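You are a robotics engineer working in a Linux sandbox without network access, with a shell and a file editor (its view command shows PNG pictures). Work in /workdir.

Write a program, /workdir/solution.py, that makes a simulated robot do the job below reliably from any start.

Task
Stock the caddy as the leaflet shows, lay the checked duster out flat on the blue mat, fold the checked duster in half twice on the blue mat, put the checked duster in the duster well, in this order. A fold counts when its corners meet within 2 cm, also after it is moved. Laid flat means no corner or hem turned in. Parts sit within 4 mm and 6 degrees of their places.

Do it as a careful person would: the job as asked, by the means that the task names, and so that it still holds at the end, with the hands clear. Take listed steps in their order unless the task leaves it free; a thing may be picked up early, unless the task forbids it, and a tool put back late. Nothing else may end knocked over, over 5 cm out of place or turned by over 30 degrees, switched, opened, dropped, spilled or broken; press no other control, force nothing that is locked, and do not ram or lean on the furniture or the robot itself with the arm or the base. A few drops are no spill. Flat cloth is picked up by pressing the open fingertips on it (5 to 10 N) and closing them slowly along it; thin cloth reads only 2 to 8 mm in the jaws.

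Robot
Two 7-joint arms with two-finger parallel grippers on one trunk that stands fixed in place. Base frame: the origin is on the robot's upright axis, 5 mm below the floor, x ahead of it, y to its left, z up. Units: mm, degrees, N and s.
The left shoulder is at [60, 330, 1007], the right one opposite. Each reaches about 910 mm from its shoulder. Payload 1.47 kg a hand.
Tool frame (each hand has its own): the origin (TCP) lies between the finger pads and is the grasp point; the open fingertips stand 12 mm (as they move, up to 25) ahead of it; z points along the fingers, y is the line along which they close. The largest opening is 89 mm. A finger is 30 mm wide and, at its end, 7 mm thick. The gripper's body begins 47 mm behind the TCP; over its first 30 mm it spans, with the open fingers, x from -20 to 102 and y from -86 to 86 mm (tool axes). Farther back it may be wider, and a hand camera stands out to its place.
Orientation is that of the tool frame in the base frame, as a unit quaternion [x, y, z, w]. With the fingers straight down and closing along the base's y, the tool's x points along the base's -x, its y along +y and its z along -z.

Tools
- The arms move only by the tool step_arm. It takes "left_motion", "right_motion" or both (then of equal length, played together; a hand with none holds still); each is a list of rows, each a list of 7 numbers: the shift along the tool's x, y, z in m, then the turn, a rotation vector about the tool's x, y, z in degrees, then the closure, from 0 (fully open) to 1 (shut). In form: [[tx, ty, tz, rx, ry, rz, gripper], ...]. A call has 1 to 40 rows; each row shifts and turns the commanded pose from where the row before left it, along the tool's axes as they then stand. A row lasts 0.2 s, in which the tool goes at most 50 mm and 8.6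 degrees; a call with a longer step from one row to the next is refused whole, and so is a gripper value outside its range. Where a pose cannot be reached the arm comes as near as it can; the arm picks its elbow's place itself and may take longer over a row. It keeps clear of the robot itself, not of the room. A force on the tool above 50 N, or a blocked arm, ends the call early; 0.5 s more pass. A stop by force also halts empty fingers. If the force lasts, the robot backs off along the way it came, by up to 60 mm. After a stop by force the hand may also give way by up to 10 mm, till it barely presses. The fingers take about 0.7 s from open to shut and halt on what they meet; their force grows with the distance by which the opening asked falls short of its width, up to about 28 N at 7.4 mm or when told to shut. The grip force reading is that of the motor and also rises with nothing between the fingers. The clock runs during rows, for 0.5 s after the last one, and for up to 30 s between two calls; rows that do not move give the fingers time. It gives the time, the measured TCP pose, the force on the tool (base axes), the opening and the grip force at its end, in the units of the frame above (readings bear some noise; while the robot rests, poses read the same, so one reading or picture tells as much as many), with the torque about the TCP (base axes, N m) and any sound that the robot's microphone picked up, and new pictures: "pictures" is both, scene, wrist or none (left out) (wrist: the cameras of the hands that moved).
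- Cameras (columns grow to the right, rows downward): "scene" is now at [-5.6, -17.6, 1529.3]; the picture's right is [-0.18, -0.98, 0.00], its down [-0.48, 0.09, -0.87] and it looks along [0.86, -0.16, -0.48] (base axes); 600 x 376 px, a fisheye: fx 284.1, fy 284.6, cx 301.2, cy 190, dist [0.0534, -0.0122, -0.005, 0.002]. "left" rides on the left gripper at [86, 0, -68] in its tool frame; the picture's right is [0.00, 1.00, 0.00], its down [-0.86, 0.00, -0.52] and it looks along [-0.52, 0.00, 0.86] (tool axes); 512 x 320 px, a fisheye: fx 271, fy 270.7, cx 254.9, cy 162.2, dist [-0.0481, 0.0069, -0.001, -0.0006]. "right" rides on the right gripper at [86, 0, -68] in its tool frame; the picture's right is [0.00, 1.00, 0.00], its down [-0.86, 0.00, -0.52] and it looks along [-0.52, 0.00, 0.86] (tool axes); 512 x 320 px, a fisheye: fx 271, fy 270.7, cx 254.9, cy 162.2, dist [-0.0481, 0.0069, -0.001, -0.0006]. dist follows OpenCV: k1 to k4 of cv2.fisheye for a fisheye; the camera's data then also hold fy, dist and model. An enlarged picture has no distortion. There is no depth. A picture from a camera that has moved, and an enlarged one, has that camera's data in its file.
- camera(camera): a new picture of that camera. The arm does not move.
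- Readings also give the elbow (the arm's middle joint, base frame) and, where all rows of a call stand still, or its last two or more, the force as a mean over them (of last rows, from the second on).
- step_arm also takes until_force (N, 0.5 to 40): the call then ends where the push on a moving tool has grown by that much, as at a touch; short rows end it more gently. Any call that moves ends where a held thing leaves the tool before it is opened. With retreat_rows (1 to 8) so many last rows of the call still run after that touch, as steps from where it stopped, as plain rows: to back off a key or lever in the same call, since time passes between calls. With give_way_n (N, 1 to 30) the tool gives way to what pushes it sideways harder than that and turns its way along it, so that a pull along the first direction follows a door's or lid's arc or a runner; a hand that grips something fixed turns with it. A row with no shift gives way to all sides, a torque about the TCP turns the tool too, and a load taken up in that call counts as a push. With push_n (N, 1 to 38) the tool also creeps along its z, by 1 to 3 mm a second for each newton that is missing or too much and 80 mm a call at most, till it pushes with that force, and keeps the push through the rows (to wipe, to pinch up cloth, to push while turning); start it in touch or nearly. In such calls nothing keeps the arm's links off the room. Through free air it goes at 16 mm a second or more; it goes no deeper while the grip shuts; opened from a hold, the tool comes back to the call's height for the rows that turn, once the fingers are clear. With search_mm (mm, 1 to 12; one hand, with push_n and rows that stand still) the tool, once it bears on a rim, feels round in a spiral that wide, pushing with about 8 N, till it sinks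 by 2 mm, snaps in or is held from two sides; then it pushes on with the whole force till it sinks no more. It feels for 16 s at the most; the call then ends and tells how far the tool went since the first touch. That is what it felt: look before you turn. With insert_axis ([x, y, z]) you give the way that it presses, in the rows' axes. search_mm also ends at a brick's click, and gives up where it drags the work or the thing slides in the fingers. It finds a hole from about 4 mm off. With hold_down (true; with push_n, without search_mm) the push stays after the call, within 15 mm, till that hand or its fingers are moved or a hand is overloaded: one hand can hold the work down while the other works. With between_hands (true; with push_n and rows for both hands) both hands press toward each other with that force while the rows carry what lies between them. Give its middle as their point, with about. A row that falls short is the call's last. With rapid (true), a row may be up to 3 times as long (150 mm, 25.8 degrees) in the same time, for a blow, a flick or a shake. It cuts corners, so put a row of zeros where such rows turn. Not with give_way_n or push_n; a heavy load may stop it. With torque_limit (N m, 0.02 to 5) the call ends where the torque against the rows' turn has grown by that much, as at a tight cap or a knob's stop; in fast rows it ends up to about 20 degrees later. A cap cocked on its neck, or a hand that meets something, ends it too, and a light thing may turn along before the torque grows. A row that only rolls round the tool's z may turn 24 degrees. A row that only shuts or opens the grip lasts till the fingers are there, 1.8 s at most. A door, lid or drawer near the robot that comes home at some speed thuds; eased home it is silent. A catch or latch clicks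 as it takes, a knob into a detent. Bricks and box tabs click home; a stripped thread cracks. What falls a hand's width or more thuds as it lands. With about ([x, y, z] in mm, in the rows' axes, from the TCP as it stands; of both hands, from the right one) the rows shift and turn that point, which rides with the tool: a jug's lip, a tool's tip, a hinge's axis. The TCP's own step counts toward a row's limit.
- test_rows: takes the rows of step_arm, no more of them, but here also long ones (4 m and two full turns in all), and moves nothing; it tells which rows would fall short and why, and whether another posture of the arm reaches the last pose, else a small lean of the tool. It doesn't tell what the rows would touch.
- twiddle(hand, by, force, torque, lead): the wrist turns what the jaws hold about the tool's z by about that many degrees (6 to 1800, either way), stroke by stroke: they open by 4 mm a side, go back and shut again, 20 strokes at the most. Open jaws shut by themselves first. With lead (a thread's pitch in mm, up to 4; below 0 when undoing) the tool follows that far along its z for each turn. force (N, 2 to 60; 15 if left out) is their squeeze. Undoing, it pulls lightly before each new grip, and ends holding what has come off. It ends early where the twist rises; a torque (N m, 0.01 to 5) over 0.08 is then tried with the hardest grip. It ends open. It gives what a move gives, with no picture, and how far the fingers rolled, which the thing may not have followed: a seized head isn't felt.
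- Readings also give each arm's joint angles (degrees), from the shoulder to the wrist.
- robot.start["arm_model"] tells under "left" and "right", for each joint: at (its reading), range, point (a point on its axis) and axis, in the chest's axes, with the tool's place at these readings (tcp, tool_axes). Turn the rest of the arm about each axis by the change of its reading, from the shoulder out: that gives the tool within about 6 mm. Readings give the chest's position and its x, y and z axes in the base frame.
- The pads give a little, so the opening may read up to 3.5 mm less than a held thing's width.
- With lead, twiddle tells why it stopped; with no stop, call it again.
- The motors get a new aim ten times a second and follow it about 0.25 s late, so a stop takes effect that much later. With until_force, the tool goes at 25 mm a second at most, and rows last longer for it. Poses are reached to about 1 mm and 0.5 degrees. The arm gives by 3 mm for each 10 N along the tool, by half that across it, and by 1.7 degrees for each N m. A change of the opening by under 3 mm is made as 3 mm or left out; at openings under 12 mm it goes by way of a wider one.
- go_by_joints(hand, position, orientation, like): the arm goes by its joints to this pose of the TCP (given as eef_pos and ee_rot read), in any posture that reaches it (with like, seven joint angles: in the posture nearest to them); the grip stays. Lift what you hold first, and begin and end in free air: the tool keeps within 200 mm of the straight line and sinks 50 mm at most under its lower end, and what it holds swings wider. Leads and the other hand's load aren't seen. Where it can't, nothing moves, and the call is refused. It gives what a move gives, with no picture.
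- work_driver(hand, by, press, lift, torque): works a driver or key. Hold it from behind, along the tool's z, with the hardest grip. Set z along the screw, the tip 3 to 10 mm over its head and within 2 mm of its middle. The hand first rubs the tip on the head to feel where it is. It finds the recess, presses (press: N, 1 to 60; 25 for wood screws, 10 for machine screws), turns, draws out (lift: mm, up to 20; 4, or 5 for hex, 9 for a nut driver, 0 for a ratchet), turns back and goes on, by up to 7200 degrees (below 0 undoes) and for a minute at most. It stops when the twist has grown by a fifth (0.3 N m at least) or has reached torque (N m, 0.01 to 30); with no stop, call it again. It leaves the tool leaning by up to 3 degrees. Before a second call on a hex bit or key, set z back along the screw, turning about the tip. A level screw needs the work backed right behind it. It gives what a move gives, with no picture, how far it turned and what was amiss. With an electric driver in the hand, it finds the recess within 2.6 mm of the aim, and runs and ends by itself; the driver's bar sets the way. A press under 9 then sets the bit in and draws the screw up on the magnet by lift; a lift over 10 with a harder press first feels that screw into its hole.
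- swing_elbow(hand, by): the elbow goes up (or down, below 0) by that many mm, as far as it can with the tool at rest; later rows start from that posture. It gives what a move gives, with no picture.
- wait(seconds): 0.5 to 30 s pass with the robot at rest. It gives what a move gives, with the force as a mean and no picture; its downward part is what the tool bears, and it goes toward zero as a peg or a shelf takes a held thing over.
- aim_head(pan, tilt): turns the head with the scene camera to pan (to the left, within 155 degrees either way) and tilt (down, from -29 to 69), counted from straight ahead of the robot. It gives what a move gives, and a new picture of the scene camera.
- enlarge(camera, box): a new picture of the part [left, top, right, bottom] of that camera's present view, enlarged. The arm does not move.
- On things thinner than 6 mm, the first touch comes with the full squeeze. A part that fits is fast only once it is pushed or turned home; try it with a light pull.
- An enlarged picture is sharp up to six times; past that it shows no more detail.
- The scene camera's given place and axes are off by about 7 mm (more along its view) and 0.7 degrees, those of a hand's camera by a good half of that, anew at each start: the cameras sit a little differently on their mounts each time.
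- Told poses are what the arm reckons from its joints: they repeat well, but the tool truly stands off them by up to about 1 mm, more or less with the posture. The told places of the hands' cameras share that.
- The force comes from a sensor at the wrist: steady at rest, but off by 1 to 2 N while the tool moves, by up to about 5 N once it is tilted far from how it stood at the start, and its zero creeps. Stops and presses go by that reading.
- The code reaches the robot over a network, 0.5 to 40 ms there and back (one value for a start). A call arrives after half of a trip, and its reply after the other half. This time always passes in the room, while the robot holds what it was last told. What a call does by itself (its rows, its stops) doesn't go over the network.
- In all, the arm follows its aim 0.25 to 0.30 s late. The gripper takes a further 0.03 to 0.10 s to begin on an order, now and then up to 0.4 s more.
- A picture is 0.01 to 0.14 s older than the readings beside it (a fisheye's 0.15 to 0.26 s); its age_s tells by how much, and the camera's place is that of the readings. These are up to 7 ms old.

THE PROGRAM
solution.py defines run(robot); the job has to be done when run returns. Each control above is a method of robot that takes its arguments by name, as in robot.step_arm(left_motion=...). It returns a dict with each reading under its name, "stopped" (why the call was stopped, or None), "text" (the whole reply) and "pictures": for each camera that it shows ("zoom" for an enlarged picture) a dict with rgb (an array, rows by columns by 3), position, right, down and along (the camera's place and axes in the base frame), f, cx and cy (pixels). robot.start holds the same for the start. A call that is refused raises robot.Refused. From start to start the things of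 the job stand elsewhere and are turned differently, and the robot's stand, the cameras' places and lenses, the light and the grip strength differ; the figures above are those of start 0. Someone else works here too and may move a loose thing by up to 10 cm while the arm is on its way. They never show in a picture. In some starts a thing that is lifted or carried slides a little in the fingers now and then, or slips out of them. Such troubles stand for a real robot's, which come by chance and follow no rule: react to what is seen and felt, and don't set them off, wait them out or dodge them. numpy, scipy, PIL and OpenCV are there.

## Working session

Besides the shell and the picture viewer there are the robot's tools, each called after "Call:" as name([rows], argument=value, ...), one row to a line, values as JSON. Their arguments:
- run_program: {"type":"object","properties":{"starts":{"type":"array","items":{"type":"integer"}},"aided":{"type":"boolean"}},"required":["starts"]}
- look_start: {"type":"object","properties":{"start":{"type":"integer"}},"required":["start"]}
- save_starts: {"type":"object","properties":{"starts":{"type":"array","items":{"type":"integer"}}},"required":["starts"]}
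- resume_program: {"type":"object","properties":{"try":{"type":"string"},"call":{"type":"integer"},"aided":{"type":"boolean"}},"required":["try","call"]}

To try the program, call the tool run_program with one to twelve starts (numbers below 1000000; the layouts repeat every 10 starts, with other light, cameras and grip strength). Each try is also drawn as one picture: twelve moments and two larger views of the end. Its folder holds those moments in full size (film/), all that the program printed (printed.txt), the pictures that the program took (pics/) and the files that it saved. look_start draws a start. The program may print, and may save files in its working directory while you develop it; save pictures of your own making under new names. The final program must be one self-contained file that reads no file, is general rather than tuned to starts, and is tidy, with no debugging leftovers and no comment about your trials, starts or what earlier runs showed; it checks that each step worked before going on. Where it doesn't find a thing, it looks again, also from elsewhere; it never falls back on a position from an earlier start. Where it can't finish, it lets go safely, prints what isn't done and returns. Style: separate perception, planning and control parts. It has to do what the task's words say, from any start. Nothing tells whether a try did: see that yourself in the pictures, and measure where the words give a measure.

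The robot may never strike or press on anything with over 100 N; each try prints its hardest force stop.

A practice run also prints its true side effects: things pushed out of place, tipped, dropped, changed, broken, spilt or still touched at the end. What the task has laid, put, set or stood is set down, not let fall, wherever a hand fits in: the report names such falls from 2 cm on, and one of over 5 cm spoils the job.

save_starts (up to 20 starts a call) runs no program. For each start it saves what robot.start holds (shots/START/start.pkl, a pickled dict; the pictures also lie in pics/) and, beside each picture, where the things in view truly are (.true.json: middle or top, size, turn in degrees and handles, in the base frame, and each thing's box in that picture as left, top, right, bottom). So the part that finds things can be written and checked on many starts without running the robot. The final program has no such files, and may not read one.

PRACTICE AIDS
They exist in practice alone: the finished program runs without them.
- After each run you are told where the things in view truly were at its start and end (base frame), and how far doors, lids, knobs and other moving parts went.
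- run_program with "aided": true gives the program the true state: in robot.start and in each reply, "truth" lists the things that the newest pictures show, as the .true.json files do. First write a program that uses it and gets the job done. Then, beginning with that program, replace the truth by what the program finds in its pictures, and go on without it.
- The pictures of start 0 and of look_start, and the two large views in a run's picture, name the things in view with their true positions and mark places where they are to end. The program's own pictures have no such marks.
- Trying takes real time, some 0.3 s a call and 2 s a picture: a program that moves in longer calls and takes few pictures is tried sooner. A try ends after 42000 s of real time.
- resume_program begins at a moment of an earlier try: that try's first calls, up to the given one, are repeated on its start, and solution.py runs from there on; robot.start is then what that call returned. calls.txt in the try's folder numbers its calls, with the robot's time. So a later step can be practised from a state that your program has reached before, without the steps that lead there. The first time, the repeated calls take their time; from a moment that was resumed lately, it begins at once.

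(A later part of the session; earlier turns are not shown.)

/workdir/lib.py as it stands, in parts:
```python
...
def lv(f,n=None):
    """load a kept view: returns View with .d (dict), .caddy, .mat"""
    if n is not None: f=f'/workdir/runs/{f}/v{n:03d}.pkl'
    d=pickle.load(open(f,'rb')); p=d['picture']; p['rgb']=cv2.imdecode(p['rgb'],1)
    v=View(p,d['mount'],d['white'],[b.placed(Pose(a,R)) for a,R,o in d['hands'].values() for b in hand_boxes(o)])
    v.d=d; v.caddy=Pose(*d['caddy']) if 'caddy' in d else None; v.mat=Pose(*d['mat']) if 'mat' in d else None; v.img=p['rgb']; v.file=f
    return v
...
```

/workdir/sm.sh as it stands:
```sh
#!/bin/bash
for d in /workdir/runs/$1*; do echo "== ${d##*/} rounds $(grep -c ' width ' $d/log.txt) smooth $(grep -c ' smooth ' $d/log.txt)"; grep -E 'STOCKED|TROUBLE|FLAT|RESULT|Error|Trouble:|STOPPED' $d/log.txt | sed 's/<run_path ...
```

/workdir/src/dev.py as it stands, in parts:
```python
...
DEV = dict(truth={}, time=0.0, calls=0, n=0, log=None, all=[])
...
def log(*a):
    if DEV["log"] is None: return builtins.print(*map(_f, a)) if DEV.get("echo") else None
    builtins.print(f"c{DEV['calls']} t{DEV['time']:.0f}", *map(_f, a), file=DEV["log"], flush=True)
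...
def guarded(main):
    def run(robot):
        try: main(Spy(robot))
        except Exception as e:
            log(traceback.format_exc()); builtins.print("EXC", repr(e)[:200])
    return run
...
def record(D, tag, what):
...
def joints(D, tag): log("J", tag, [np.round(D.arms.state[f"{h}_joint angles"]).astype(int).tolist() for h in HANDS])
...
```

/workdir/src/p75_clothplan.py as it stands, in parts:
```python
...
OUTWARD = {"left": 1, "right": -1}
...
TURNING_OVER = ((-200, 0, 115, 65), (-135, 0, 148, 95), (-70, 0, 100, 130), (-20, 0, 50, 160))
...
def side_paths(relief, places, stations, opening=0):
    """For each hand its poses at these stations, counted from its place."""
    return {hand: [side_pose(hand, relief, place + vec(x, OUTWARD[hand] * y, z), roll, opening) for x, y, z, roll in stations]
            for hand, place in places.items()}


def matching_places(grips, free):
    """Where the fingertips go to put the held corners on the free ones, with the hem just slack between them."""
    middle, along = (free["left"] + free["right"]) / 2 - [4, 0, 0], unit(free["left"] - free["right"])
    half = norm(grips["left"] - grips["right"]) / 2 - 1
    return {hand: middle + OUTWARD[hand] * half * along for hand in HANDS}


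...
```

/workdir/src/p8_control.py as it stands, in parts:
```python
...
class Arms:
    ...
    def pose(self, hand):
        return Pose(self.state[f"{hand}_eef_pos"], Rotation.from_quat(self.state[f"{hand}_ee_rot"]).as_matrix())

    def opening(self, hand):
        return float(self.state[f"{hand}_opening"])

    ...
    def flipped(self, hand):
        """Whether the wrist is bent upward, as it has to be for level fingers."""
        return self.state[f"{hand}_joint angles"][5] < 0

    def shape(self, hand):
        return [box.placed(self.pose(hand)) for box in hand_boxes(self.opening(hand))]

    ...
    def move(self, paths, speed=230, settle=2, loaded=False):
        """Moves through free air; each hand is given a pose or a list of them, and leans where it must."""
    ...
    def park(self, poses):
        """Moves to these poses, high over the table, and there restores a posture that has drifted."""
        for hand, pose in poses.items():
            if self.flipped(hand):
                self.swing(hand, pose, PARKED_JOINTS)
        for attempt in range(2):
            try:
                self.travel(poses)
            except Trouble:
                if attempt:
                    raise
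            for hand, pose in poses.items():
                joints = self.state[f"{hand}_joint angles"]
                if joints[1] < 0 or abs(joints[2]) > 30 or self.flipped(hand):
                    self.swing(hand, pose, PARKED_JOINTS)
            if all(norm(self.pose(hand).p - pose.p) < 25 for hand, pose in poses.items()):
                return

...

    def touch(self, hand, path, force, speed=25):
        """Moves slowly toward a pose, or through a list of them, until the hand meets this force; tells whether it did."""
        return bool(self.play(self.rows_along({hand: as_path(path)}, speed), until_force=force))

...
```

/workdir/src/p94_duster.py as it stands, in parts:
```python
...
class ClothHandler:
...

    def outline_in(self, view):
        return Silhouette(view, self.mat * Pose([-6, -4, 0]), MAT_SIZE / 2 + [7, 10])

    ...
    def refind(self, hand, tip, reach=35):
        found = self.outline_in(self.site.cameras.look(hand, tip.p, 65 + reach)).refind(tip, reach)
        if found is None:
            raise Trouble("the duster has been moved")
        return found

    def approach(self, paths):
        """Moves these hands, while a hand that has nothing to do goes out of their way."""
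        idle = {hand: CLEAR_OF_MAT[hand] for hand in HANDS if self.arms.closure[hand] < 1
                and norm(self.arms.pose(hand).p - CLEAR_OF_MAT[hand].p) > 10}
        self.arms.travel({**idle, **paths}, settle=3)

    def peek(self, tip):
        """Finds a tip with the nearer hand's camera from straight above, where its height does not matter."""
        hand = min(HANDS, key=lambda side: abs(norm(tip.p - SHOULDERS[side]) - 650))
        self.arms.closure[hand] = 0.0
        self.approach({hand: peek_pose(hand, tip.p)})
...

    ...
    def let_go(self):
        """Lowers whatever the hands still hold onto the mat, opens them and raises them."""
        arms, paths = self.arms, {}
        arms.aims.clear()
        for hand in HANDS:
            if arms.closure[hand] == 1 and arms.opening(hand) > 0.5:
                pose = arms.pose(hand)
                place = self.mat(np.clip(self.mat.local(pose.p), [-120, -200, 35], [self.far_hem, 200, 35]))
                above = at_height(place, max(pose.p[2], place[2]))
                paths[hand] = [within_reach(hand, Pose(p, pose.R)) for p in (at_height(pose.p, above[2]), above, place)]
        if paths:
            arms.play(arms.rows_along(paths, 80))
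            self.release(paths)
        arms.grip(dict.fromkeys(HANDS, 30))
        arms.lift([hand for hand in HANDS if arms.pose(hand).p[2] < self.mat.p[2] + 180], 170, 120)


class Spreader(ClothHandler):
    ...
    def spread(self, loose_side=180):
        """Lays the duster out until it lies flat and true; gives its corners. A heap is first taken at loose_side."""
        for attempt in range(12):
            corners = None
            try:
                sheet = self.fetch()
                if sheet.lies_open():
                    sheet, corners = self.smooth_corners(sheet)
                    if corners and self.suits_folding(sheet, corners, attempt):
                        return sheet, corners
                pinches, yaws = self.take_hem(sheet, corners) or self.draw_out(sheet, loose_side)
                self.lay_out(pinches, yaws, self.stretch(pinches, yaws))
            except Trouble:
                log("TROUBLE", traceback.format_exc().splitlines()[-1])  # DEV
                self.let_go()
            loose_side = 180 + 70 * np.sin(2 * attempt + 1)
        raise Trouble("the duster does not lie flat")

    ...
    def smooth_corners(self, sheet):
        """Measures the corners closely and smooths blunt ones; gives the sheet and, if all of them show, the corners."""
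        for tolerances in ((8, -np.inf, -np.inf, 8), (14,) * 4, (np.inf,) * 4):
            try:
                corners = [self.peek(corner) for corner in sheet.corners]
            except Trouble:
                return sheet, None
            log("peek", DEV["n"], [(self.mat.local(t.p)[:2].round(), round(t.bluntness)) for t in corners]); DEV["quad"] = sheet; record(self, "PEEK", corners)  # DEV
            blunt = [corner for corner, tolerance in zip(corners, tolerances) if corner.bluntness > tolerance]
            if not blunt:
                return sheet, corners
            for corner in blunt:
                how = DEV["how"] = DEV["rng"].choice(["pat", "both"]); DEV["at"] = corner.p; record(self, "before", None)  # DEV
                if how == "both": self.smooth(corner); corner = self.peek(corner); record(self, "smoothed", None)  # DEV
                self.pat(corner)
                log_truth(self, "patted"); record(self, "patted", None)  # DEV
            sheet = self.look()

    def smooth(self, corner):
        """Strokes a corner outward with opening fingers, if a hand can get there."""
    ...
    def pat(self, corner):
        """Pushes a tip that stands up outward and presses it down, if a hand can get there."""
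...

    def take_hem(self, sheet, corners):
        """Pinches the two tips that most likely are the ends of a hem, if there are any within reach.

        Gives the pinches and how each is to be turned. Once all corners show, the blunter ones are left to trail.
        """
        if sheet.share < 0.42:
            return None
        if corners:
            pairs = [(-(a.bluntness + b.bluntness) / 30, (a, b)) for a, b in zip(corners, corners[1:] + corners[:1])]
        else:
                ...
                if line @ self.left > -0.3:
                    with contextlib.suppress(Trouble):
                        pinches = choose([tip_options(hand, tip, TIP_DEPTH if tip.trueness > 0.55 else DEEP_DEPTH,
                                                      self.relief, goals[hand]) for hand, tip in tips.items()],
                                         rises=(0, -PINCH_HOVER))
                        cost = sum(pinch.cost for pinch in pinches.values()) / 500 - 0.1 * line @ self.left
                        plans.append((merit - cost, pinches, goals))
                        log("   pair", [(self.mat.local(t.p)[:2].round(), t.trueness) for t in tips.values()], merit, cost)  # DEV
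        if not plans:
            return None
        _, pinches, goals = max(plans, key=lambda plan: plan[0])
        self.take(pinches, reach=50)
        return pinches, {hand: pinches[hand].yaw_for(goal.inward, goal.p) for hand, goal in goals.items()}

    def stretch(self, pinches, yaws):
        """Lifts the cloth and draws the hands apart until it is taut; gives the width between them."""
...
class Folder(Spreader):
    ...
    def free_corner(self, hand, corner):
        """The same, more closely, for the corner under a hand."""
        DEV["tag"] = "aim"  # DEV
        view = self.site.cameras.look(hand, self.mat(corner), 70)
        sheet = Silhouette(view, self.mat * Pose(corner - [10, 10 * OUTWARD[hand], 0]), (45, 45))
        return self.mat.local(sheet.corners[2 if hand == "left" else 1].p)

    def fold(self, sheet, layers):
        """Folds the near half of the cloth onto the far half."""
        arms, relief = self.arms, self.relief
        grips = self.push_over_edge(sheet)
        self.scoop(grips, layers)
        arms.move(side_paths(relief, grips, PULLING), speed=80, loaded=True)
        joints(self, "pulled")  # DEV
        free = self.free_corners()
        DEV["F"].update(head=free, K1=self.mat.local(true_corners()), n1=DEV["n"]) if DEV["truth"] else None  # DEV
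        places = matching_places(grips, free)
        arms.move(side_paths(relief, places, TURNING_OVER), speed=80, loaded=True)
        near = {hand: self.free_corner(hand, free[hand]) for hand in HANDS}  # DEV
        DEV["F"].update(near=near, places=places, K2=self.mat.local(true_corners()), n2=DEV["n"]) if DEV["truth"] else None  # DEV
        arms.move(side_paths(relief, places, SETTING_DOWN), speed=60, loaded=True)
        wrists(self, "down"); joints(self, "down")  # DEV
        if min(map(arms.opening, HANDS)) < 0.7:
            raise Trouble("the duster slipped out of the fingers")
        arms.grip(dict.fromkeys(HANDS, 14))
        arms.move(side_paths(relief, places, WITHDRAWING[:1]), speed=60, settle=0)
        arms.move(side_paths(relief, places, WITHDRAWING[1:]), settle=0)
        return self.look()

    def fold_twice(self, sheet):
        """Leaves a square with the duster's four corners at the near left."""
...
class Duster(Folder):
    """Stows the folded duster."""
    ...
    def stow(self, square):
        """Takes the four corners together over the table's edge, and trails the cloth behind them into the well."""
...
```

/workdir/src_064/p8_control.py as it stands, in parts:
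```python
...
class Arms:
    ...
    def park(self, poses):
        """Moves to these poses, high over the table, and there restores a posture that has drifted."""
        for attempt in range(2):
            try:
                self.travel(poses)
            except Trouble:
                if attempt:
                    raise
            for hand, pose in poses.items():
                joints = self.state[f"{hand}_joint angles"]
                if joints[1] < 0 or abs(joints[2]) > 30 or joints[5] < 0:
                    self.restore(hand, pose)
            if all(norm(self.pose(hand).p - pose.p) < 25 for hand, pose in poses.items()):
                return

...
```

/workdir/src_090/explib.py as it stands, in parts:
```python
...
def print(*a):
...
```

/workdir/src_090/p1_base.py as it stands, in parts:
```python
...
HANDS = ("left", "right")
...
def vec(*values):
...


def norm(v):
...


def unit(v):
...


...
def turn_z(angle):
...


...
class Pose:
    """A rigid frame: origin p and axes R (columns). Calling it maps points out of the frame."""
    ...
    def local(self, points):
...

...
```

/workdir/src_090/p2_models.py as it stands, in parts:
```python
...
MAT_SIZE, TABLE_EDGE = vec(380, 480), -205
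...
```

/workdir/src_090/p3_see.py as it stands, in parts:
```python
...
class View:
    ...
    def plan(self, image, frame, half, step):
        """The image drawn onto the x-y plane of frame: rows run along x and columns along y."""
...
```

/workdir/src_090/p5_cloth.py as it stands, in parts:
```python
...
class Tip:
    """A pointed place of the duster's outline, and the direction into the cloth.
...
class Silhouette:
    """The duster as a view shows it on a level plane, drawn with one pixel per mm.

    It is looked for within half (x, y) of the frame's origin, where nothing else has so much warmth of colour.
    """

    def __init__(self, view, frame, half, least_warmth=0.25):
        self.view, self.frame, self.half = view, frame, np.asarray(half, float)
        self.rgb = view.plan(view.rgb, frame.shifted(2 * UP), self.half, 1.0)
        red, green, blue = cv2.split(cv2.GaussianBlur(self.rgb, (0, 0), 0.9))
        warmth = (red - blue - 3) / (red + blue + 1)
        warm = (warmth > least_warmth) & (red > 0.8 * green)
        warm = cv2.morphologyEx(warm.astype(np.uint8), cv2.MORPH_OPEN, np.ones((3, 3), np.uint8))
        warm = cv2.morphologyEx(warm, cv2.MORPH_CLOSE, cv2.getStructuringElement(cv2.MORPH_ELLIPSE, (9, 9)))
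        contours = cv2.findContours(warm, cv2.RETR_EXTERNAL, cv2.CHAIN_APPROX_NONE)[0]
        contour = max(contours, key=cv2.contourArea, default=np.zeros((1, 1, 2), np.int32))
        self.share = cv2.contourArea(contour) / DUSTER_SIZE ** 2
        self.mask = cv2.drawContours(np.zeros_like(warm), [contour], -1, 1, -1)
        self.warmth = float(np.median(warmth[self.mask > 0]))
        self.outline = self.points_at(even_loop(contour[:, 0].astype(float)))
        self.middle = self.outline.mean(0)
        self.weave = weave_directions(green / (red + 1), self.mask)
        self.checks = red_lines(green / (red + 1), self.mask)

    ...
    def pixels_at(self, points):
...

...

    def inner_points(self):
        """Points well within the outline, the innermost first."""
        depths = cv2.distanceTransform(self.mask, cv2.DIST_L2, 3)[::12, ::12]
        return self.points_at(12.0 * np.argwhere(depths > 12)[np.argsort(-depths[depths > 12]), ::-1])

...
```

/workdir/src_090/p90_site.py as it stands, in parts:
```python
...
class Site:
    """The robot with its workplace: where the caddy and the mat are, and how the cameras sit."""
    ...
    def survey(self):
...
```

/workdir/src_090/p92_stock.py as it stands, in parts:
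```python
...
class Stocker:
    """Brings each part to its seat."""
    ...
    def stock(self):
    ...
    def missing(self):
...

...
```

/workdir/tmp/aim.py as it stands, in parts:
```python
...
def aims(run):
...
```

```bash
cd /workdir && grep -n "screens" -B3 -A10 src/p3_see.py | sed -n 18,60p | cut -c1-150; grep -n "flipped\|raise_elbow\|LEVEL_JOINTS\|UPRIGHT_JOINTS" src/*.py | cut -c1-140
```

```text
35-        self.hue, self.saturation, self.value = cv2.split(hsv)
--
61-        offset = points - self.pose.p
62-        rays, reach = unit(offset), norm(offset)
63-        seen = self.within(self.project(points))
64:        for box in [*boxes, *self.screens]:
65-            seen &= box.hit(self.pose.p, rays) > reach - 0.5
66-        return seen
67-
68-    def plan(self, image, frame, half, step):
69-        """The image drawn onto the x-y plane of frame: rows run along x and columns along y."""
70-        shape = (2 * np.asarray(half) / step).astype(int) + 1
71-        basis = np.column_stack([frame.R[:, 1] * step, frame.R[:, 0] * step,
72-                                 frame([-half[0], -half[1], 0]) - self.pose.p])
73-        lens = np.array([[self.f, 0, self.centre[0]], [0, self.f, self.centre[1]], [0, 0, 1]])
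74-        return cv2.warpPerspective(np.asarray(image, np.float32), lens @ self.pose.R.T @ basis,
src/p8_control.py:36:    def flipped(self, hand):
src/p8_control.py:105:            if self.flipped(hand):
src/p8_control.py:115:                if joints[1] < 0 or abs(joints[2]) > 30 or self.flipped(hand):
src/p8_control.py:130:    def raise_elbow(self, hand):
```

```bash
cd /workdir && cat > tmp/aim2.py <<'E'
import sys; sys.path.insert(0,'/workdir/tmp')
from aim import *
E={}
for a in aims('090'):
    if a['res'][0]!='F1': continue
    K=a['K']; free=np.argsort(-K[:,2])[2:]; free=free[np.argsort(-K[free,1])]
    for k,h in enumerate(HANDS):
        v=lv(a['run'],a['n']+k); y=a['g'][2+k][1]; sg=vec(-1,OUTWARD[h])
        S=Silhouette(v,v.mat*Pose([-130,y-OUTWARD[h]*15,0]),(70,55)); O=v.mat.local(S.outline)[:,:2]*sg; T=K[free[k],:2]*sg
        tip=O[O.sum(1).argmax()]
        E.setdefault('line',[]).append(a['tr'][k][:2]*sg-T)
        for r in (1,10,15,20,28,40): E.setdefault(r,[]).append(O[norm(O-tip)<r].max(0)-T)
for k,e in E.items():
    e=np.array(e); print(k,e.mean(0),e.std(0),np.abs(e-e.mean(0)).max(0))
E
python3 tmp/aim2.py
```

```text
line [0.38 0.2 ] [8.32 5.17] [27.08 15.2 ]
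1 [ 1.03 -2.05] [3.99 4.3 ] [10.56 14.82]
10 [ 2.59 -0.43] [3.55 3.91] [11.4  14.16]
15 [2.94 0.24] [3.36 3.54] [11.94 12.26]
20 [3.21 0.96] [3.24 3.19] [11.74  8.16]
28 [3.63 1.91] [3.24 3.16] [11.31  6.92]
40 [3.95 2.99] [3.38 3.77] [11.    9.06]
```

```bash
cd /workdir && cat > tmp/ed.py <<'E'
def ed(p,*pairs):
    p='/workdir/src/'+p; s=open(p).read()
    for a,b in zip(pairs[::2],pairs[1::2]):
        if isinstance(a,tuple):
            i=s.index(a[0]); j=s.index(a[1],i); s=s[:i]+b+s[j:]
        else:
            assert s.count(a)==1,(s.count(a),a); s=s.replace(a,b)
    open(p,'w').write(s)
E
python3 - <<'E'
import sys; sys.path.insert(0,'/workdir/tmp')
from ed import ed
ed('p5_cloth.py',
'''    It is looked for within half (x, y) of the frame's origin, where nothing else has so much warmth of colour.
''','''    It is looked for within half (x, y) of the frame's origin, where nothing else has so much warmth of colour.
    Of several patches the largest counts, or else the one that is nearest to near.
''',
"least_warmth=0.25):","least_warmth=0.25, near=None):",
'''        contour = max(contours, key=cv2.contourArea, default=np.zeros((1, 1, 2), np.int32))
''','''        merit = cv2.contourArea if near is None else lambda c: cv2.pointPolygonTest(c, self.pixels_at(near).tolist(), True)
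        contour = max((c for c in contours if cv2.contourArea(c) > 80), key=merit, default=np.zeros((1, 1, 2), np.int32))
''',
'''    def inner_points(self):''','''    def squared_tip(self, corner):
        """The point of the smallest square corner that encloses the outline's tip at this corner."""
        sides = np.array([turn_z(angle) @ -corner.inward for angle in (-45, 45)])
        offsets = self.outline - self.outline[(self.outline @ corner.inward).argmin()]
        return self.outline[0] - offsets[0] + (offsets[norm(offsets) < 22] @ sides.T).max(0) @ sides

    def inner_points(self):''')
ed('p8_control.py',
('    def flipped(self, hand):','    def shape('),'''    def holds(self, hand):
        return self.closure[hand] == 1 and self.opening(hand) > 0.6

''',
('''        for hand, pose in poses.items():
            if self.flipped(hand):''','''        for attempt in range(2):'''),'',
"or self.flipped(hand):","or joints[5] < 0:",
('    def raise_elbow','    def touch('),'')
ed('p94_duster.py',
'''    def outline_in(self, view):
        return Silhouette(view, self.mat * Pose([-6, -4, 0]), MAT_SIZE / 2 + [7, 10])''','''    def outline_in(self, view, near=None):
        return Silhouette(view, self.mat * Pose([-6, -4, 0]), MAT_SIZE / 2 + [7, 10], near=near)''',
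"65 + reach)).refind(tip, reach)","65 + reach), tip.p + 8 * tip.inward).refind(tip, reach)",
'''if self.arms.closure[hand] < 1
''','''if not self.arms.holds(hand)
''',
"if arms.closure[hand] == 1 and arms.opening(hand) > 0.5:","if arms.holds(hand):",
'''        for attempt in range(12):
            corners = None''','''        setbacks = 0
        for attempt in range(12):
            corners = None''',
"self.take_hem(sheet, corners) or","self.take_hem(sheet, corners, setbacks // 2) or",
'''self.stretch(pinches, yaws))
            except Trouble:
''','''self.stretch(pinches, yaws))
                setbacks = 0
            except Trouble:
                setbacks += 1
''',
"def take_hem(self, sheet, corners):","def take_hem(self, sheet, corners, rank):",
'''the ends of a hem, if there are any within reach.''','''the ends of a hem, or the pair of this rank after them, if any.''',
'''        if not plans:
            return None
        _, pinches, goals = max(plans, key=lambda plan: plan[0])''','''        if len(plans) <= rank:
            return None
        _, pinches, goals = sorted(plans, key=lambda plan: -plan[0])[rank]''',
'''choice(["pat", "both"])''','''choice(["smooth", "both"])''',
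'''                if how == "both": self.smooth(corner); corner = self.peek(corner); record(self, "smoothed", None)  # DEV
                self.pat(corner)
''','''                self.smooth(corner)
                if how == "both": corner = self.peek(corner); record(self, "smoothed", None); self.pat(corner)  # DEV
''',
('''        return self.mat.local(sheet.corners[2 if hand == "left" else 1].p)''','''
    def fold(self'''),'''        return self.mat.local(sheet.squared_tip(Tip(corner, unit(-self.ahead - OUTWARD[hand] * self.left))))
''',
'''        places = matching_places(grips, free)
        arms.move(side_paths(relief, places, TURNING_OVER), speed=80, loaded=True)
        near = {hand: self.free_corner(hand, free[hand]) for hand in HANDS}  # DEV
''','''        arms.move(side_paths(relief, matching_places(grips, free), TURNING_OVER), speed=80, loaded=True)
        near = {hand: self.free_corner(hand, free[hand]) for hand in HANDS}
        places = matching_places(grips, near)
''',
'''DEV["F"].update(head=free, K1''','''DEV["F"].update(tips=[self.mat.local(arms.pose(h)([0, 0, 25])) for h in HANDS], head=free, K1''')
ed('p75_clothplan.py',"/ 2 - 1\n","/ 2 - 2\n")
E
cat > exp/f3.py <<'E'
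def loops(site, span):
    D = Duster(site); t0 = DEV["time"]; DEV["shots"] = ("scooped",)
    for loop in range(12):
        if DEV["time"] > t0 + span: break
        try:
            sheet, c = D.spread(-45 if loop else 180); record(D, "FLAT", c); log("FLAT")
            D.stow(D.fold_twice(sheet))
        except Trouble as e:
            log("TROUBLE!", e); D.let_go()
def main(robot):
    DEV["rng"] = np.random.default_rng(int(robot.start["pictures"]["scene"]["rgb"].sum()))
    site = DEV["site"] = Site(robot); site.survey(); S = Stocker(site); S.stock()
    log("STOCKED", [p.name for p in S.missing()]); loops(site, 600)
run = guarded(main)
E
./build.sh exp/f3.py
```

```text
2615 solution.py
```

Call:
run_program(starts=[80,81,82,83,84,85,86,87,88,89], aided=true)

```text
start 80: the program ran to its end; ended at 1026 s after 522 calls; force stops 0; side effects: none; picture: runs/094_start80/film.png
truly, at the start (base frame, mm): chalk carton middle [568.0, 447.0, 799.0], turned -89.0 degrees; chalk carton middle [570.0, 359.0, 799.0], turned -89.0 degrees; chalk carton middle [572.0, 271.0, 799.0], turned -89.0 degrees; chalk carton middle [574.0, 183.0, 799.0], turned -89.0 degrees; board rubber middle [586.0, -2.0, 774.0], turned 9.0 degrees; chalk holder middle [730.0, 17.0, 808.0], turned -89.0 degrees; checked duster middle [722.0, -270.0, 763.0], its own corners [[716.0, -217.0, 746.0], [643.0, -245.0, 762.0], [757.0, -409.0, 746.0], [777.0, -230.0, 748.0]], 25% lying open; blue mat top [723.0, -257.0, 745.0], turned -89.0 degrees; duster well top [747.0, 172.0, 761.0], turned -89.0 degrees
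truly, at the end (base frame, mm): chalk carton middle [768.0, 387.0, 804.0], turned -89.0 degrees; chalk carton middle [664.0, 384.0, 804.0], turned -89.0 degrees; chalk carton middle [820.0, 387.0, 804.0], turned -89.0 degrees; chalk carton middle [716.0, 386.0, 804.0], turned -89.0 degrees; board rubber middle [789.0, 309.0, 779.0], turned 91.0 degrees; chalk holder middle [676.0, 308.0, 815.0], turned -59.0 degrees; checked duster middle [620.0, -136.0, 753.0], its own corners [[699.0, -82.0, 746.0], [698.0, -105.0, 746.0], [669.0, -61.0, 753.0], [684.0, -55.0, 757.0]], 28% lying open; blue mat top [723.0, -257.0, 745.0], turned -89.0 degrees; duster well top [747.0, 172.0, 761.0], turned -89.0 degrees; blackboard set leaflet middle [975.0, -256.0, 878.0], turned -83.0 degrees; caddy kit board middle [698.0, 242.0, 763.0], turned -89.0 degrees; blackboard caddy middle [746.0, 243.0, 774.0], turned -89.0 degrees; school t-shirt middle [987.0, 193.0, 781.0], its own corners (two of the hem, then the upper outer ends) [[907.0, 196.0, 747.0], [982.0, 216.0, 747.0], [1006.0, 95.0, 746.0], [925.0, 265.0, 748.0]], the middle of its top edge [1081.0, 142.0, 747.0], 17% lying open

start 81: the program ran to its end; ended at 1163 s after 602 calls; force stops 2, the hardest at 50 N; side effects: none; picture: runs/094_start81/film.png
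truly, at the start (base frame, mm): chalk carton middle [597.0, 462.0, 785.0], turned -95.0 degrees; chalk carton middle [589.0, 375.0, 785.0], turned -95.0 degrees; chalk carton middle [581.0, 287.0, 785.0], turned -95.0 degrees; chalk carton middle [573.0, 200.0, 785.0], turned -95.0 degrees; board rubber middle [565.0, 11.0, 761.0], turned 162.0 degrees; chalk holder middle [710.0, 16.0, 795.0], turned -95.0 degrees; checked duster middle [660.0, -279.0, 747.0], its own corners [[650.0, -219.0, 733.0], [578.0, -249.0, 738.0], [689.0, -395.0, 733.0], [711.0, -234.0, 734.0]], 30% lying open; blue mat top [672.0, -255.0, 732.0], turned -95.0 degrees; duster well top [744.0, 169.0, 748.0], turned -95.0 degrees; caddy kit board middle [703.0, 244.0, 749.0], turned -95.0 degrees; blackboard caddy middle [750.0, 240.0, 760.0], turned -95.0 degrees
truly, at the end (base frame, mm): chalk carton middle [788.0, 381.0, 790.0], turned -95.0 degrees; chalk carton middle [683.0, 389.0, 790.0], turned -96.0 degrees; chalk carton middle [839.0, 376.0, 790.0], turned -95.0 degrees; chalk carton middle [735.0, 385.0, 790.0], turned -95.0 degrees; board rubber middle [802.0, 302.0, 766.0], turned -95.0 degrees; chalk holder middle [688.0, 311.0, 802.0], turned -79.0 degrees; checked duster middle [603.0, -136.0, 733.0], its own corners [[748.0, -89.0, 741.0], [740.0, -95.0, 745.0], [465.0, -56.0, 737.0], [467.0, -54.0, 737.0]], 50% lying open; blue mat top [672.0, -255.0, 732.0], turned -95.0 degrees; duster well top [744.0, 169.0, 748.0], turned -95.0 degrees; caddy kit board middle [703.0, 244.0, 749.0], turned -95.0 degrees; blackboard caddy middle [750.0, 240.0, 760.0], turned -95.0 degrees

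start 82: the program ran to its end; ended at 1347 s after 654 calls; force stops 0; side effects: none; picture: runs/094_start82/film.png
truly, at the start (base frame, mm): chalk carton middle [508.0, 498.0, 799.0], turned -104.0 degrees; chalk carton middle [542.0, 382.0, 799.0], turned -88.0 degrees; chalk carton middle [544.0, 294.0, 799.0], turned -88.0 degrees; chalk carton middle [547.0, 206.0, 799.0], turned -88.0 degrees; board rubber middle [548.0, -2.0, 773.0], turned -35.0 degrees; chalk holder middle [704.0, 40.0, 809.0], turned -88.0 degrees; checked duster middle [769.0, -246.0, 761.0], its own corners [[739.0, -202.0, 747.0], [676.0, -229.0, 758.0], [813.0, -377.0, 747.0], [809.0, -207.0, 748.0]], 30% lying open; blue mat top [699.0, -234.0, 746.0], turned -88.0 degrees; duster well top [720.0, 196.0, 762.0], turned -88.0 degrees; caddy kit board middle [670.0, 265.0, 763.0], turned -88.0 degrees; blackboard caddy middle [718.0, 267.0, 774.0], turned -88.0 degrees
truly, at the end (base frame, mm): chalk carton middle [738.0, 410.0, 804.0], turned -89.0 degrees; chalk carton middle [634.0, 407.0, 804.0], turned -88.0 degrees; chalk carton middle [790.0, 411.0, 804.0], turned -88.0 degrees; chalk carton middle [686.0, 409.0, 804.0], turned -89.0 degrees; board rubber middle [761.0, 334.0, 780.0], turned -89.0 degrees; chalk holder middle [648.0, 330.0, 816.0], turned -43.0 degrees; checked duster middle [720.0, 178.0, 767.0], its own corners [[792.0, 245.0, 765.0], [731.0, 186.0, 765.0], [794.0, 244.0, 766.0], [792.0, 246.0, 764.0]], 26% lying open; blue mat top [699.0, -234.0, 746.0], turned -88.0 degrees; duster well top [720.0, 195.0, 762.0], turned -88.0 degrees; caddy kit board middle [670.0, 266.0, 763.0], turned -88.0 degrees; blackboard caddy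 middle [718.0, 266.0, 774.0], turned -88.0 degrees; school t-shirt middle [960.0, 219.0, 781.0], its own corners (two of the hem, then the upper outer ends) [[880.0, 221.0, 748.0], [955.0, 241.0, 747.0], [980.0, 121.0, 747.0], [898.0, 290.0, 749.0]], the middle of its top edge [1054.0, 169.0, 748.0], 17% lying open

start 83: the program ran to its end; ended at 1109 s after 572 calls; force stops 0; side effects: none; picture: runs/094_start83/film.png
truly, at the start (base frame, mm): chalk carton middle [529.0, 475.0, 798.0], turned -88.0 degrees; chalk carton middle [532.0, 387.0, 798.0], turned -88.0 degrees; chalk carton middle [534.0, 299.0, 798.0], turned -88.0 degrees; chalk carton middle [537.0, 211.0, 798.0], turned -88.0 degrees; board rubber middle [542.0, 24.0, 774.0], turned 115.0 degrees; chalk holder middle [695.0, 46.0, 808.0], turned -88.0 degrees; checked duster middle [754.0, -223.0, 763.0], its own corners [[735.0, -167.0, 745.0], [668.0, -229.0, 761.0], [812.0, -297.0, 745.0], [815.0, -184.0, 745.0]], 24% lying open; blue mat top [691.0, -228.0, 745.0], turned -88.0 degrees; duster well top [711.0, 202.0, 761.0], turned -88.0 degrees; caddy kit board middle [660.0, 271.0, 762.0], turned -88.0 degrees; blackboard caddy middle [708.0, 273.0, 773.0], turned -88.0 degrees
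truly, at the end (base frame, mm): chalk carton middle [727.0, 416.0, 803.0], turned -89.0 degrees; chalk carton middle [624.0, 413.0, 803.0], turned -88.0 degrees; chalk carton middle [780.0, 418.0, 803.0], turned -88.0 degrees; chalk carton middle [676.0, 414.0, 803.0], turned -88.0 degrees; board rubber middle [751.0, 340.0, 779.0], turned 92.0 degrees; chalk holder middle [638.0, 336.0, 815.0], turned -59.0 degrees; checked duster middle [647.0, -118.0, 752.0], its own corners [[618.0, -46.0, 768.0], [637.0, -52.0, 760.0], [778.0, -58.0, 758.0], [771.0, -76.0, 759.0]], 37% lying open; blue mat top [691.0, -228.0, 745.0], turned -88.0 degrees; duster well top [710.0, 202.0, 761.0], turned -88.0 degrees; caddy kit board middle [660.0, 271.0, 762.0], turned -88.0 degrees; blackboard caddy middle [708.0, 273.0, 773.0], turned -88.0 degrees

start 84: the program ran to its end; ended at 895 s after 448 calls; force stops 0; side effects: none; picture: runs/094_start84/film.png
truly, at the start (base frame, mm): chalk carton middle [520.0, 564.0, 801.0], turned 79.0 degrees; chalk carton middle [561.0, 451.0, 801.0], turned -90.0 degrees; chalk carton middle [553.0, 174.0, 801.0], turned 165.0 degrees; chalk carton middle [562.0, 275.0, 801.0], turned -90.0 degrees; board rubber middle [626.0, 75.0, 776.0], turned 177.0 degrees; chalk holder middle [716.0, 105.0, 810.0], turned -90.0 degrees; checked duster middle [763.0, -196.0, 764.0], its own corners [[747.0, -144.0, 748.0], [671.0, -176.0, 763.0], [808.0, -312.0, 748.0], [799.0, -149.0, 753.0]], 29% lying open; blue mat top [705.0, -169.0, 747.0], turned -90.0 degrees; duster well top [735.0, 260.0, 763.0], turned -90.0 degrees
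truly, at the end (base frame, mm): chalk carton middle [760.0, 478.0, 806.0], turned 91.0 degrees; chalk carton middle [656.0, 475.0, 806.0], turned -89.0 degrees; chalk carton middle [812.0, 479.0, 806.0], turned -89.0 degrees; chalk carton middle [708.0, 476.0, 806.0], turned -89.0 degrees; board rubber middle [783.0, 402.0, 781.0], turned -89.0 degrees; chalk holder middle [670.0, 399.0, 817.0], turned -73.0 degrees; checked duster middle [551.0, -79.0, 753.0], its own corners [[482.0, -10.0, 756.0], [484.0, -4.0, 759.0], [496.0, -12.0, 748.0], [514.0, -23.0, 750.0]], 28% lying open; blue mat top [705.0, -169.0, 747.0], turned -90.0 degrees; duster well top [741.0, 263.0, 763.0], turned -89.0 degrees; caddy kit board middle [691.0, 333.0, 765.0], turned -89.0 degrees

start 85: the program ran to its end; ended at 914 s after 449 calls; force stops 0; side effects: none; picture: runs/094_start85/film.png
truly, at the start (base frame, mm): chalk carton middle [503.0, 570.0, 793.0], turned -85.0 degrees; chalk carton middle [510.0, 482.0, 793.0], turned -85.0 degrees; chalk carton middle [518.0, 395.0, 793.0], turned -85.0 degrees; chalk carton middle [525.0, 307.0, 793.0], turned -85.0 degrees; board rubber middle [534.0, 188.0, 768.0], turned 5.0 degrees; chalk holder middle [691.0, 150.0, 802.0], turned -85.0 degrees; checked duster middle [763.0, -131.0, 754.0], its own corners [[708.0, -100.0, 740.0], [682.0, -174.0, 755.0], [863.0, -171.0, 740.0], [773.0, -61.0, 740.0]], 29% lying open; blue mat top [700.0, -124.0, 739.0], turned -85.0 degrees; duster well top [698.0, 306.0, 755.0], turned -85.0 degrees; caddy kit board middle [645.0, 373.0, 757.0], turned -85.0 degrees; blackboard caddy middle [693.0, 377.0, 768.0], turned -85.0 degrees
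truly, at the end (base frame, mm): chalk carton middle [704.0, 521.0, 798.0], turned -85.0 degrees; chalk carton middle [601.0, 513.0, 798.0], turned -85.0 degrees; chalk carton middle [756.0, 526.0, 798.0], turned -85.0 degrees; chalk carton middle [653.0, 518.0, 798.0], turned -86.0 degrees; board rubber middle [732.0, 446.0, 773.0], turned 95.0 degrees; chalk holder middle [619.0, 437.0, 809.0], turned -74.0 degrees; checked duster middle [556.0, -67.0, 744.0], its own corners [[469.0, -34.0, 748.0], [479.0, -23.0, 758.0], [478.0, -22.0, 760.0], [471.0, -32.0, 746.0]], 26% lying open; blue mat top [700.0, -124.0, 739.0], turned -85.0 degrees; duster well top [698.0, 306.0, 755.0], turned -85.0 degrees; caddy kit board middle [645.0, 373.0, 757.0], turned -85.0 degrees

start 86: the program ran to its end; ended at 1301 s after 568 calls; force stops 0; side effects: none; picture: runs/094_start86/film.png
truly, at the start (base frame, mm): chalk carton middle [547.0, 401.0, 787.0], turned -88.0 degrees; chalk carton middle [550.0, 313.0, 787.0], turned -88.0 degrees; chalk carton middle [553.0, 225.0, 787.0], turned -88.0 degrees; chalk carton middle [556.0, 137.0, 787.0], turned -88.0 degrees; board rubber middle [547.0, 33.0, 762.0], turned -35.0 degrees; chalk holder middle [715.0, -28.0, 796.0], turned -88.0 degrees; checked duster middle [699.0, -289.0, 749.0], its own corners [[682.0, -230.0, 734.0], [615.0, -273.0, 743.0], [727.0, -416.0, 734.0], [758.0, -246.0, 736.0]], 30% lying open; blue mat top [711.0, -302.0, 733.0], turned -88.0 degrees; duster well top [730.0, 128.0, 749.0], turned -88.0 degrees; caddy kit board middle [679.0, 197.0, 751.0], turned -88.0 degrees; blackboard caddy middle [727.0, 199.0, 762.0], turned -88.0 degrees
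truly, at the end (base frame, mm): chalk carton middle [746.0, 344.0, 792.0], turned -88.0 degrees; chalk carton middle [643.0, 340.0, 792.0], turned -88.0 degrees; chalk carton middle [798.0, 345.0, 792.0], turned -88.0 degrees; chalk carton middle [695.0, 342.0, 792.0], turned -88.0 degrees; board rubber middle [769.0, 266.0, 767.0], turned -88.0 degrees; chalk holder middle [657.0, 263.0, 803.0], turned -75.0 degrees; checked duster middle [693.0, -248.0, 735.0], its own corners [[826.0, -105.0, 745.0], [546.0, -110.0, 735.0], [552.0, -386.0, 735.0], [835.0, -381.0, 734.0]], 95% lying open; blue mat top [711.0, -302.0, 733.0], turned -88.0 degrees; duster well top [730.0, 128.0, 749.0], turned -88.0 degrees; blackboard set leaflet middle [1014.0, -294.0, 866.0], turned -86.0 degrees; school t-shirt middle [970.0, 152.0, 768.0], its own corners (two of the hem, then the upper outer ends) [[889.0, 154.0, 735.0], [964.0, 175.0, 734.0], [990.0, 54.0, 734.0], [907.0, 223.0, 736.0]], the middle of its top edge [1064.0, 102.0, 735.0], 17% lying open; blackboard caddy middle [727.0, 199.0, 762.0], turned -88.0 degrees; caddy kit board middle [679.0, 197.0, 751.0], turned -88.0 degrees

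start 87: the program ran to its end; ended at 1006 s after 496 calls; force stops 0; side effects: none; picture: runs/094_start87/film.png
truly, at the start (base frame, mm): chalk carton middle [525.0, 593.0, 785.0], turned -86.0 degrees; chalk carton middle [531.0, 505.0, 785.0], turned -86.0 degrees; chalk carton middle [538.0, 418.0, 785.0], turned -86.0 degrees; chalk carton middle [557.0, 206.0, 785.0], turned 16.0 degrees; board rubber middle [623.0, 126.0, 758.0], turned 132.0 degrees; chalk holder middle [710.0, 172.0, 795.0], turned -86.0 degrees; checked duster middle [705.0, -111.0, 749.0], its own corners [[679.0, -59.0, 733.0], [618.0, -80.0, 740.0], [744.0, -180.0, 733.0], [738.0, -51.0, 739.0]], 26% lying open; blue mat top [719.0, -102.0, 732.0], turned -86.0 degrees; duster well top [719.0, 328.0, 748.0], turned -86.0 degrees
truly, at the end (base frame, mm): chalk carton middle [726.0, 544.0, 790.0], turned -86.0 degrees; chalk carton middle [622.0, 536.0, 790.0], turned -85.0 degrees; chalk carton middle [778.0, 548.0, 790.0], turned -85.0 degrees; chalk carton middle [673.0, 540.0, 790.0], turned 94.0 degrees; board rubber middle [752.0, 468.0, 766.0], turned 94.0 degrees; chalk holder middle [640.0, 460.0, 802.0], turned -55.0 degrees; checked duster middle [571.0, -46.0, 736.0], its own corners [[480.0, -11.0, 732.0], [498.0, 0.0, 743.0], [495.0, -7.0, 731.0], [490.0, -13.0, 730.0]], 27% lying open; blue mat top [719.0, -102.0, 732.0], turned -86.0 degrees; duster well top [718.0, 328.0, 748.0], turned -86.0 degrees; caddy kit board middle [665.0, 395.0, 749.0], turned -86.0 degrees

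start 88: the program ran to its end; ended at 1501 s after 741 calls; force stops 0; side effects: none; picture: runs/094_start88/film.png
truly, at the start (base frame, mm): chalk carton middle [549.0, 411.0, 797.0], turned -90.0 degrees; chalk carton middle [549.0, 323.0, 797.0], turned -90.0 degrees; chalk carton middle [548.0, 235.0, 797.0], turned -90.0 degrees; chalk carton middle [617.0, -106.0, 756.0], turned -18.0 degrees; board rubber middle [535.0, 66.0, 773.0], turned -162.0 degrees; chalk holder middle [699.0, -24.0, 807.0], turned -90.0 degrees; checked duster middle [716.0, -341.0, 760.0], its own corners [[682.0, -305.0, 744.0], [632.0, -352.0, 758.0], [804.0, -436.0, 744.0], [738.0, -284.0, 747.0]], 26% lying open; blue mat top [684.0, -298.0, 744.0], turned -90.0 degrees; duster well top [720.0, 131.0, 760.0], turned -90.0 degrees
truly, at the end (base frame, mm): chalk carton middle [746.0, 346.0, 802.0], turned -91.0 degrees; chalk carton middle [642.0, 346.0, 802.0], turned -91.0 degrees; chalk carton middle [799.0, 345.0, 802.0], turned -90.0 degrees; chalk carton middle [695.0, 346.0, 802.0], turned -90.0 degrees; board rubber middle [767.0, 268.0, 778.0], turned -90.0 degrees; chalk holder middle [654.0, 268.0, 814.0], turned -61.0 degrees; checked duster middle [631.0, -175.0, 750.0], its own corners [[748.0, -119.0, 755.0], [758.0, -126.0, 753.0], [581.0, -102.0, 746.0], [582.0, -101.0, 782.0]], 37% lying open; blue mat top [684.0, -298.0, 744.0], turned -90.0 degrees; duster well top [720.0, 131.0, 760.0], turned -90.0 degrees; caddy kit board middle [673.0, 202.0, 761.0], turned -90.0 degrees; blackboard caddy middle [721.0, 202.0, 772.0], turned -90.0 degrees

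start 89: the program ran to its end; ended at 1444 s after 700 calls; force stops 0; side effects: none; picture: runs/094_start89/film.png
truly, at the start (base frame, mm): chalk carton middle [485.0, 726.0, 747.0], turned 35.0 degrees; chalk carton middle [528.0, 544.0, 789.0], turned -86.0 degrees; chalk carton middle [535.0, 456.0, 789.0], turned -86.0 degrees; chalk carton middle [541.0, 368.0, 789.0], turned -86.0 degrees; board rubber middle [581.0, 165.0, 762.0], turned 116.0 degrees; chalk holder middle [707.0, 210.0, 798.0], turned -86.0 degrees; checked duster middle [790.0, -103.0, 752.0], its own corners [[773.0, -45.0, 736.0], [697.0, -81.0, 742.0], [850.0, -187.0, 736.0], [838.0, -42.0, 736.0]], 30% lying open; blue mat top [714.0, -64.0, 735.0], turned -86.0 degrees; duster well top [715.0, 366.0, 751.0], turned -86.0 degrees
truly, at the end (base frame, mm): chalk carton middle [722.0, 582.0, 794.0], turned -85.0 degrees; chalk carton middle [620.0, 574.0, 794.0], turned -86.0 degrees; chalk carton middle [775.0, 586.0, 794.0], turned -86.0 degrees; chalk carton middle [671.0, 578.0, 794.0], turned -86.0 degrees; board rubber middle [749.0, 506.0, 769.0], turned 95.0 degrees; chalk holder middle [636.0, 498.0, 805.0], turned -4.0 degrees; checked duster middle [565.0, -29.0, 744.0], its own corners [[492.0, 31.0, 744.0], [477.0, 6.0, 741.0], [532.0, 19.0, 748.0], [485.0, -6.0, 739.0]], 26% lying open; blue mat top [714.0, -64.0, 735.0], turned -86.0 degrees; caddy kit board middle [662.0, 434.0, 753.0], turned -86.0 degrees
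```

```bash
cd /workdir; for d in runs/094*; do echo -n "${d: -2}: "; grep -hE "RESULT|TROUBLE|STOCKED|FLAT|Error|STOPPED" $d/log.txt | sed -E 's/^c([0-9]+) t[0-9]+ FLAT/|FLAT@\1/; s/^c[0-9]+ t[0-9]+ //; s/RESULT //; s/\.00.*//; s/<run_path>.Trouble: //' | tr '\n' ' ' | cut -c1-420; echo; done
```

```text
80: STOCKED [] |FLAT@461 F1 21 TURNED 23 TROUBLE! the left hand cannot get to the hem 

81: STOCKED [] TROUBLE the duster has been moved |FLAT@420    STOPPED: stopped in row 18 (left hand): the force on the tool passed its limit at 50 N (the readings are from after the stop); the commanded pose is now the me [[-1.4 -0.6  0.2] [ 0.6 -0.2  1.6]] TROUBLE! a move was stopped in row 18 (left hand): the force on the tool passed its limit at 50 N (the readings are from after the stop); the commanded pose is now th

82:    STOPPED: stopped in row 8 (left hand): it sank and bears again, or is held from two sides; the commanded pose is now the measured one [[-0.3 -0.1 -0.3]] TROUBLE the chalk holder sits askew in the jaws STOCKED [] |FLAT@315 F1 21 TURNED 21 F2 23 READY 23 WELL 267 |FLAT@559 F1 30 TURNED 31 F2 87 READY 87 WELL 86 

83: STOCKED []    STOPPED: stopped in row 17 (left hand): the held thing left the tool; the commanded pose is now the measured one [[-0.2  0.3  0. ] [0.3 0.3 0. ]] TROUBLE a move was stopped in row 17 (left hand): the held thing left the tool; the commanded pose is now the measured one |FLAT@348 F1 22 TURNED 23 TROUBLE! the fingers did not catch the hem |FLAT@507 F1 18 TURNED 19 TROUBLE! the fingers did not catch the hem

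84: STOCKED [] |FLAT@352 F1 17 TURNED 16 F2 32 READY 34 TROUBLE! the fingers did not catch the hem 

85: STOCKED [] |FLAT@347 F1 10 TURNED 9 F2 21 READY 19 TROUBLE! the fingers did not catch the hem 

86:    STOPPED: stopped in row 8 (left hand): it sank and bears again, or is held from two sides; the commanded pose is now the measured one [[-0.1  0.2  0.3]] TROUBLE the board rubber cannot be gripped where it lies TROUBLE the board rubber cannot be gripped where it lies TROUBLE the board rubber cannot be gripped where it lies STOCKED [] |FLAT@244 F1 5 TURNED 6 F2 10 READY 9 WELL 9 TROUBLE the right hand fell short of 

87:    STOPPED: stopped in row 8 (left hand): it sank and bears again, or is held from two sides; the commanded pose is now the measured one [[ 0.2  0.5 -0.1]] STOCKED []    STOPPED: stopped in row 13 (left hand): the held thing left the tool; the commanded pose is now the measured one [[-0.1  0.2 -0.2] [-0.2  0.2 -0.5]] TROUBLE a move was stopped in row 13 (left hand): the held thing left the tool; the commanded pose is

88: STOCKED []    STOPPED: stopped in row 2 (left hand): the held thing left the tool; the commanded pose is now the measured one [[-0.3  0.9 -0.4]] |FLAT@349 F1 15 TURNED 16 F2 38 READY 37 TROUBLE! the fingers did not catch the hem TROUBLE the hands cannot get there TROUBLE the hands cannot get there    STOPPED: stopped in row 24 (left hand): the held thing left the tool; the commanded pose is now the measured one [[ 0.

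89: TROUBLE the chalk holder sits askew in the jaws STOCKED [] |FLAT@303 F1 37 TURNED 37 F2 55 READY 54 TROUBLE! the fingers did not catch the hem |FLAT@599 F1 27 TURNED 27 F2 63 READY 60 TROUBLE! the fingers did not catch the hem 
```

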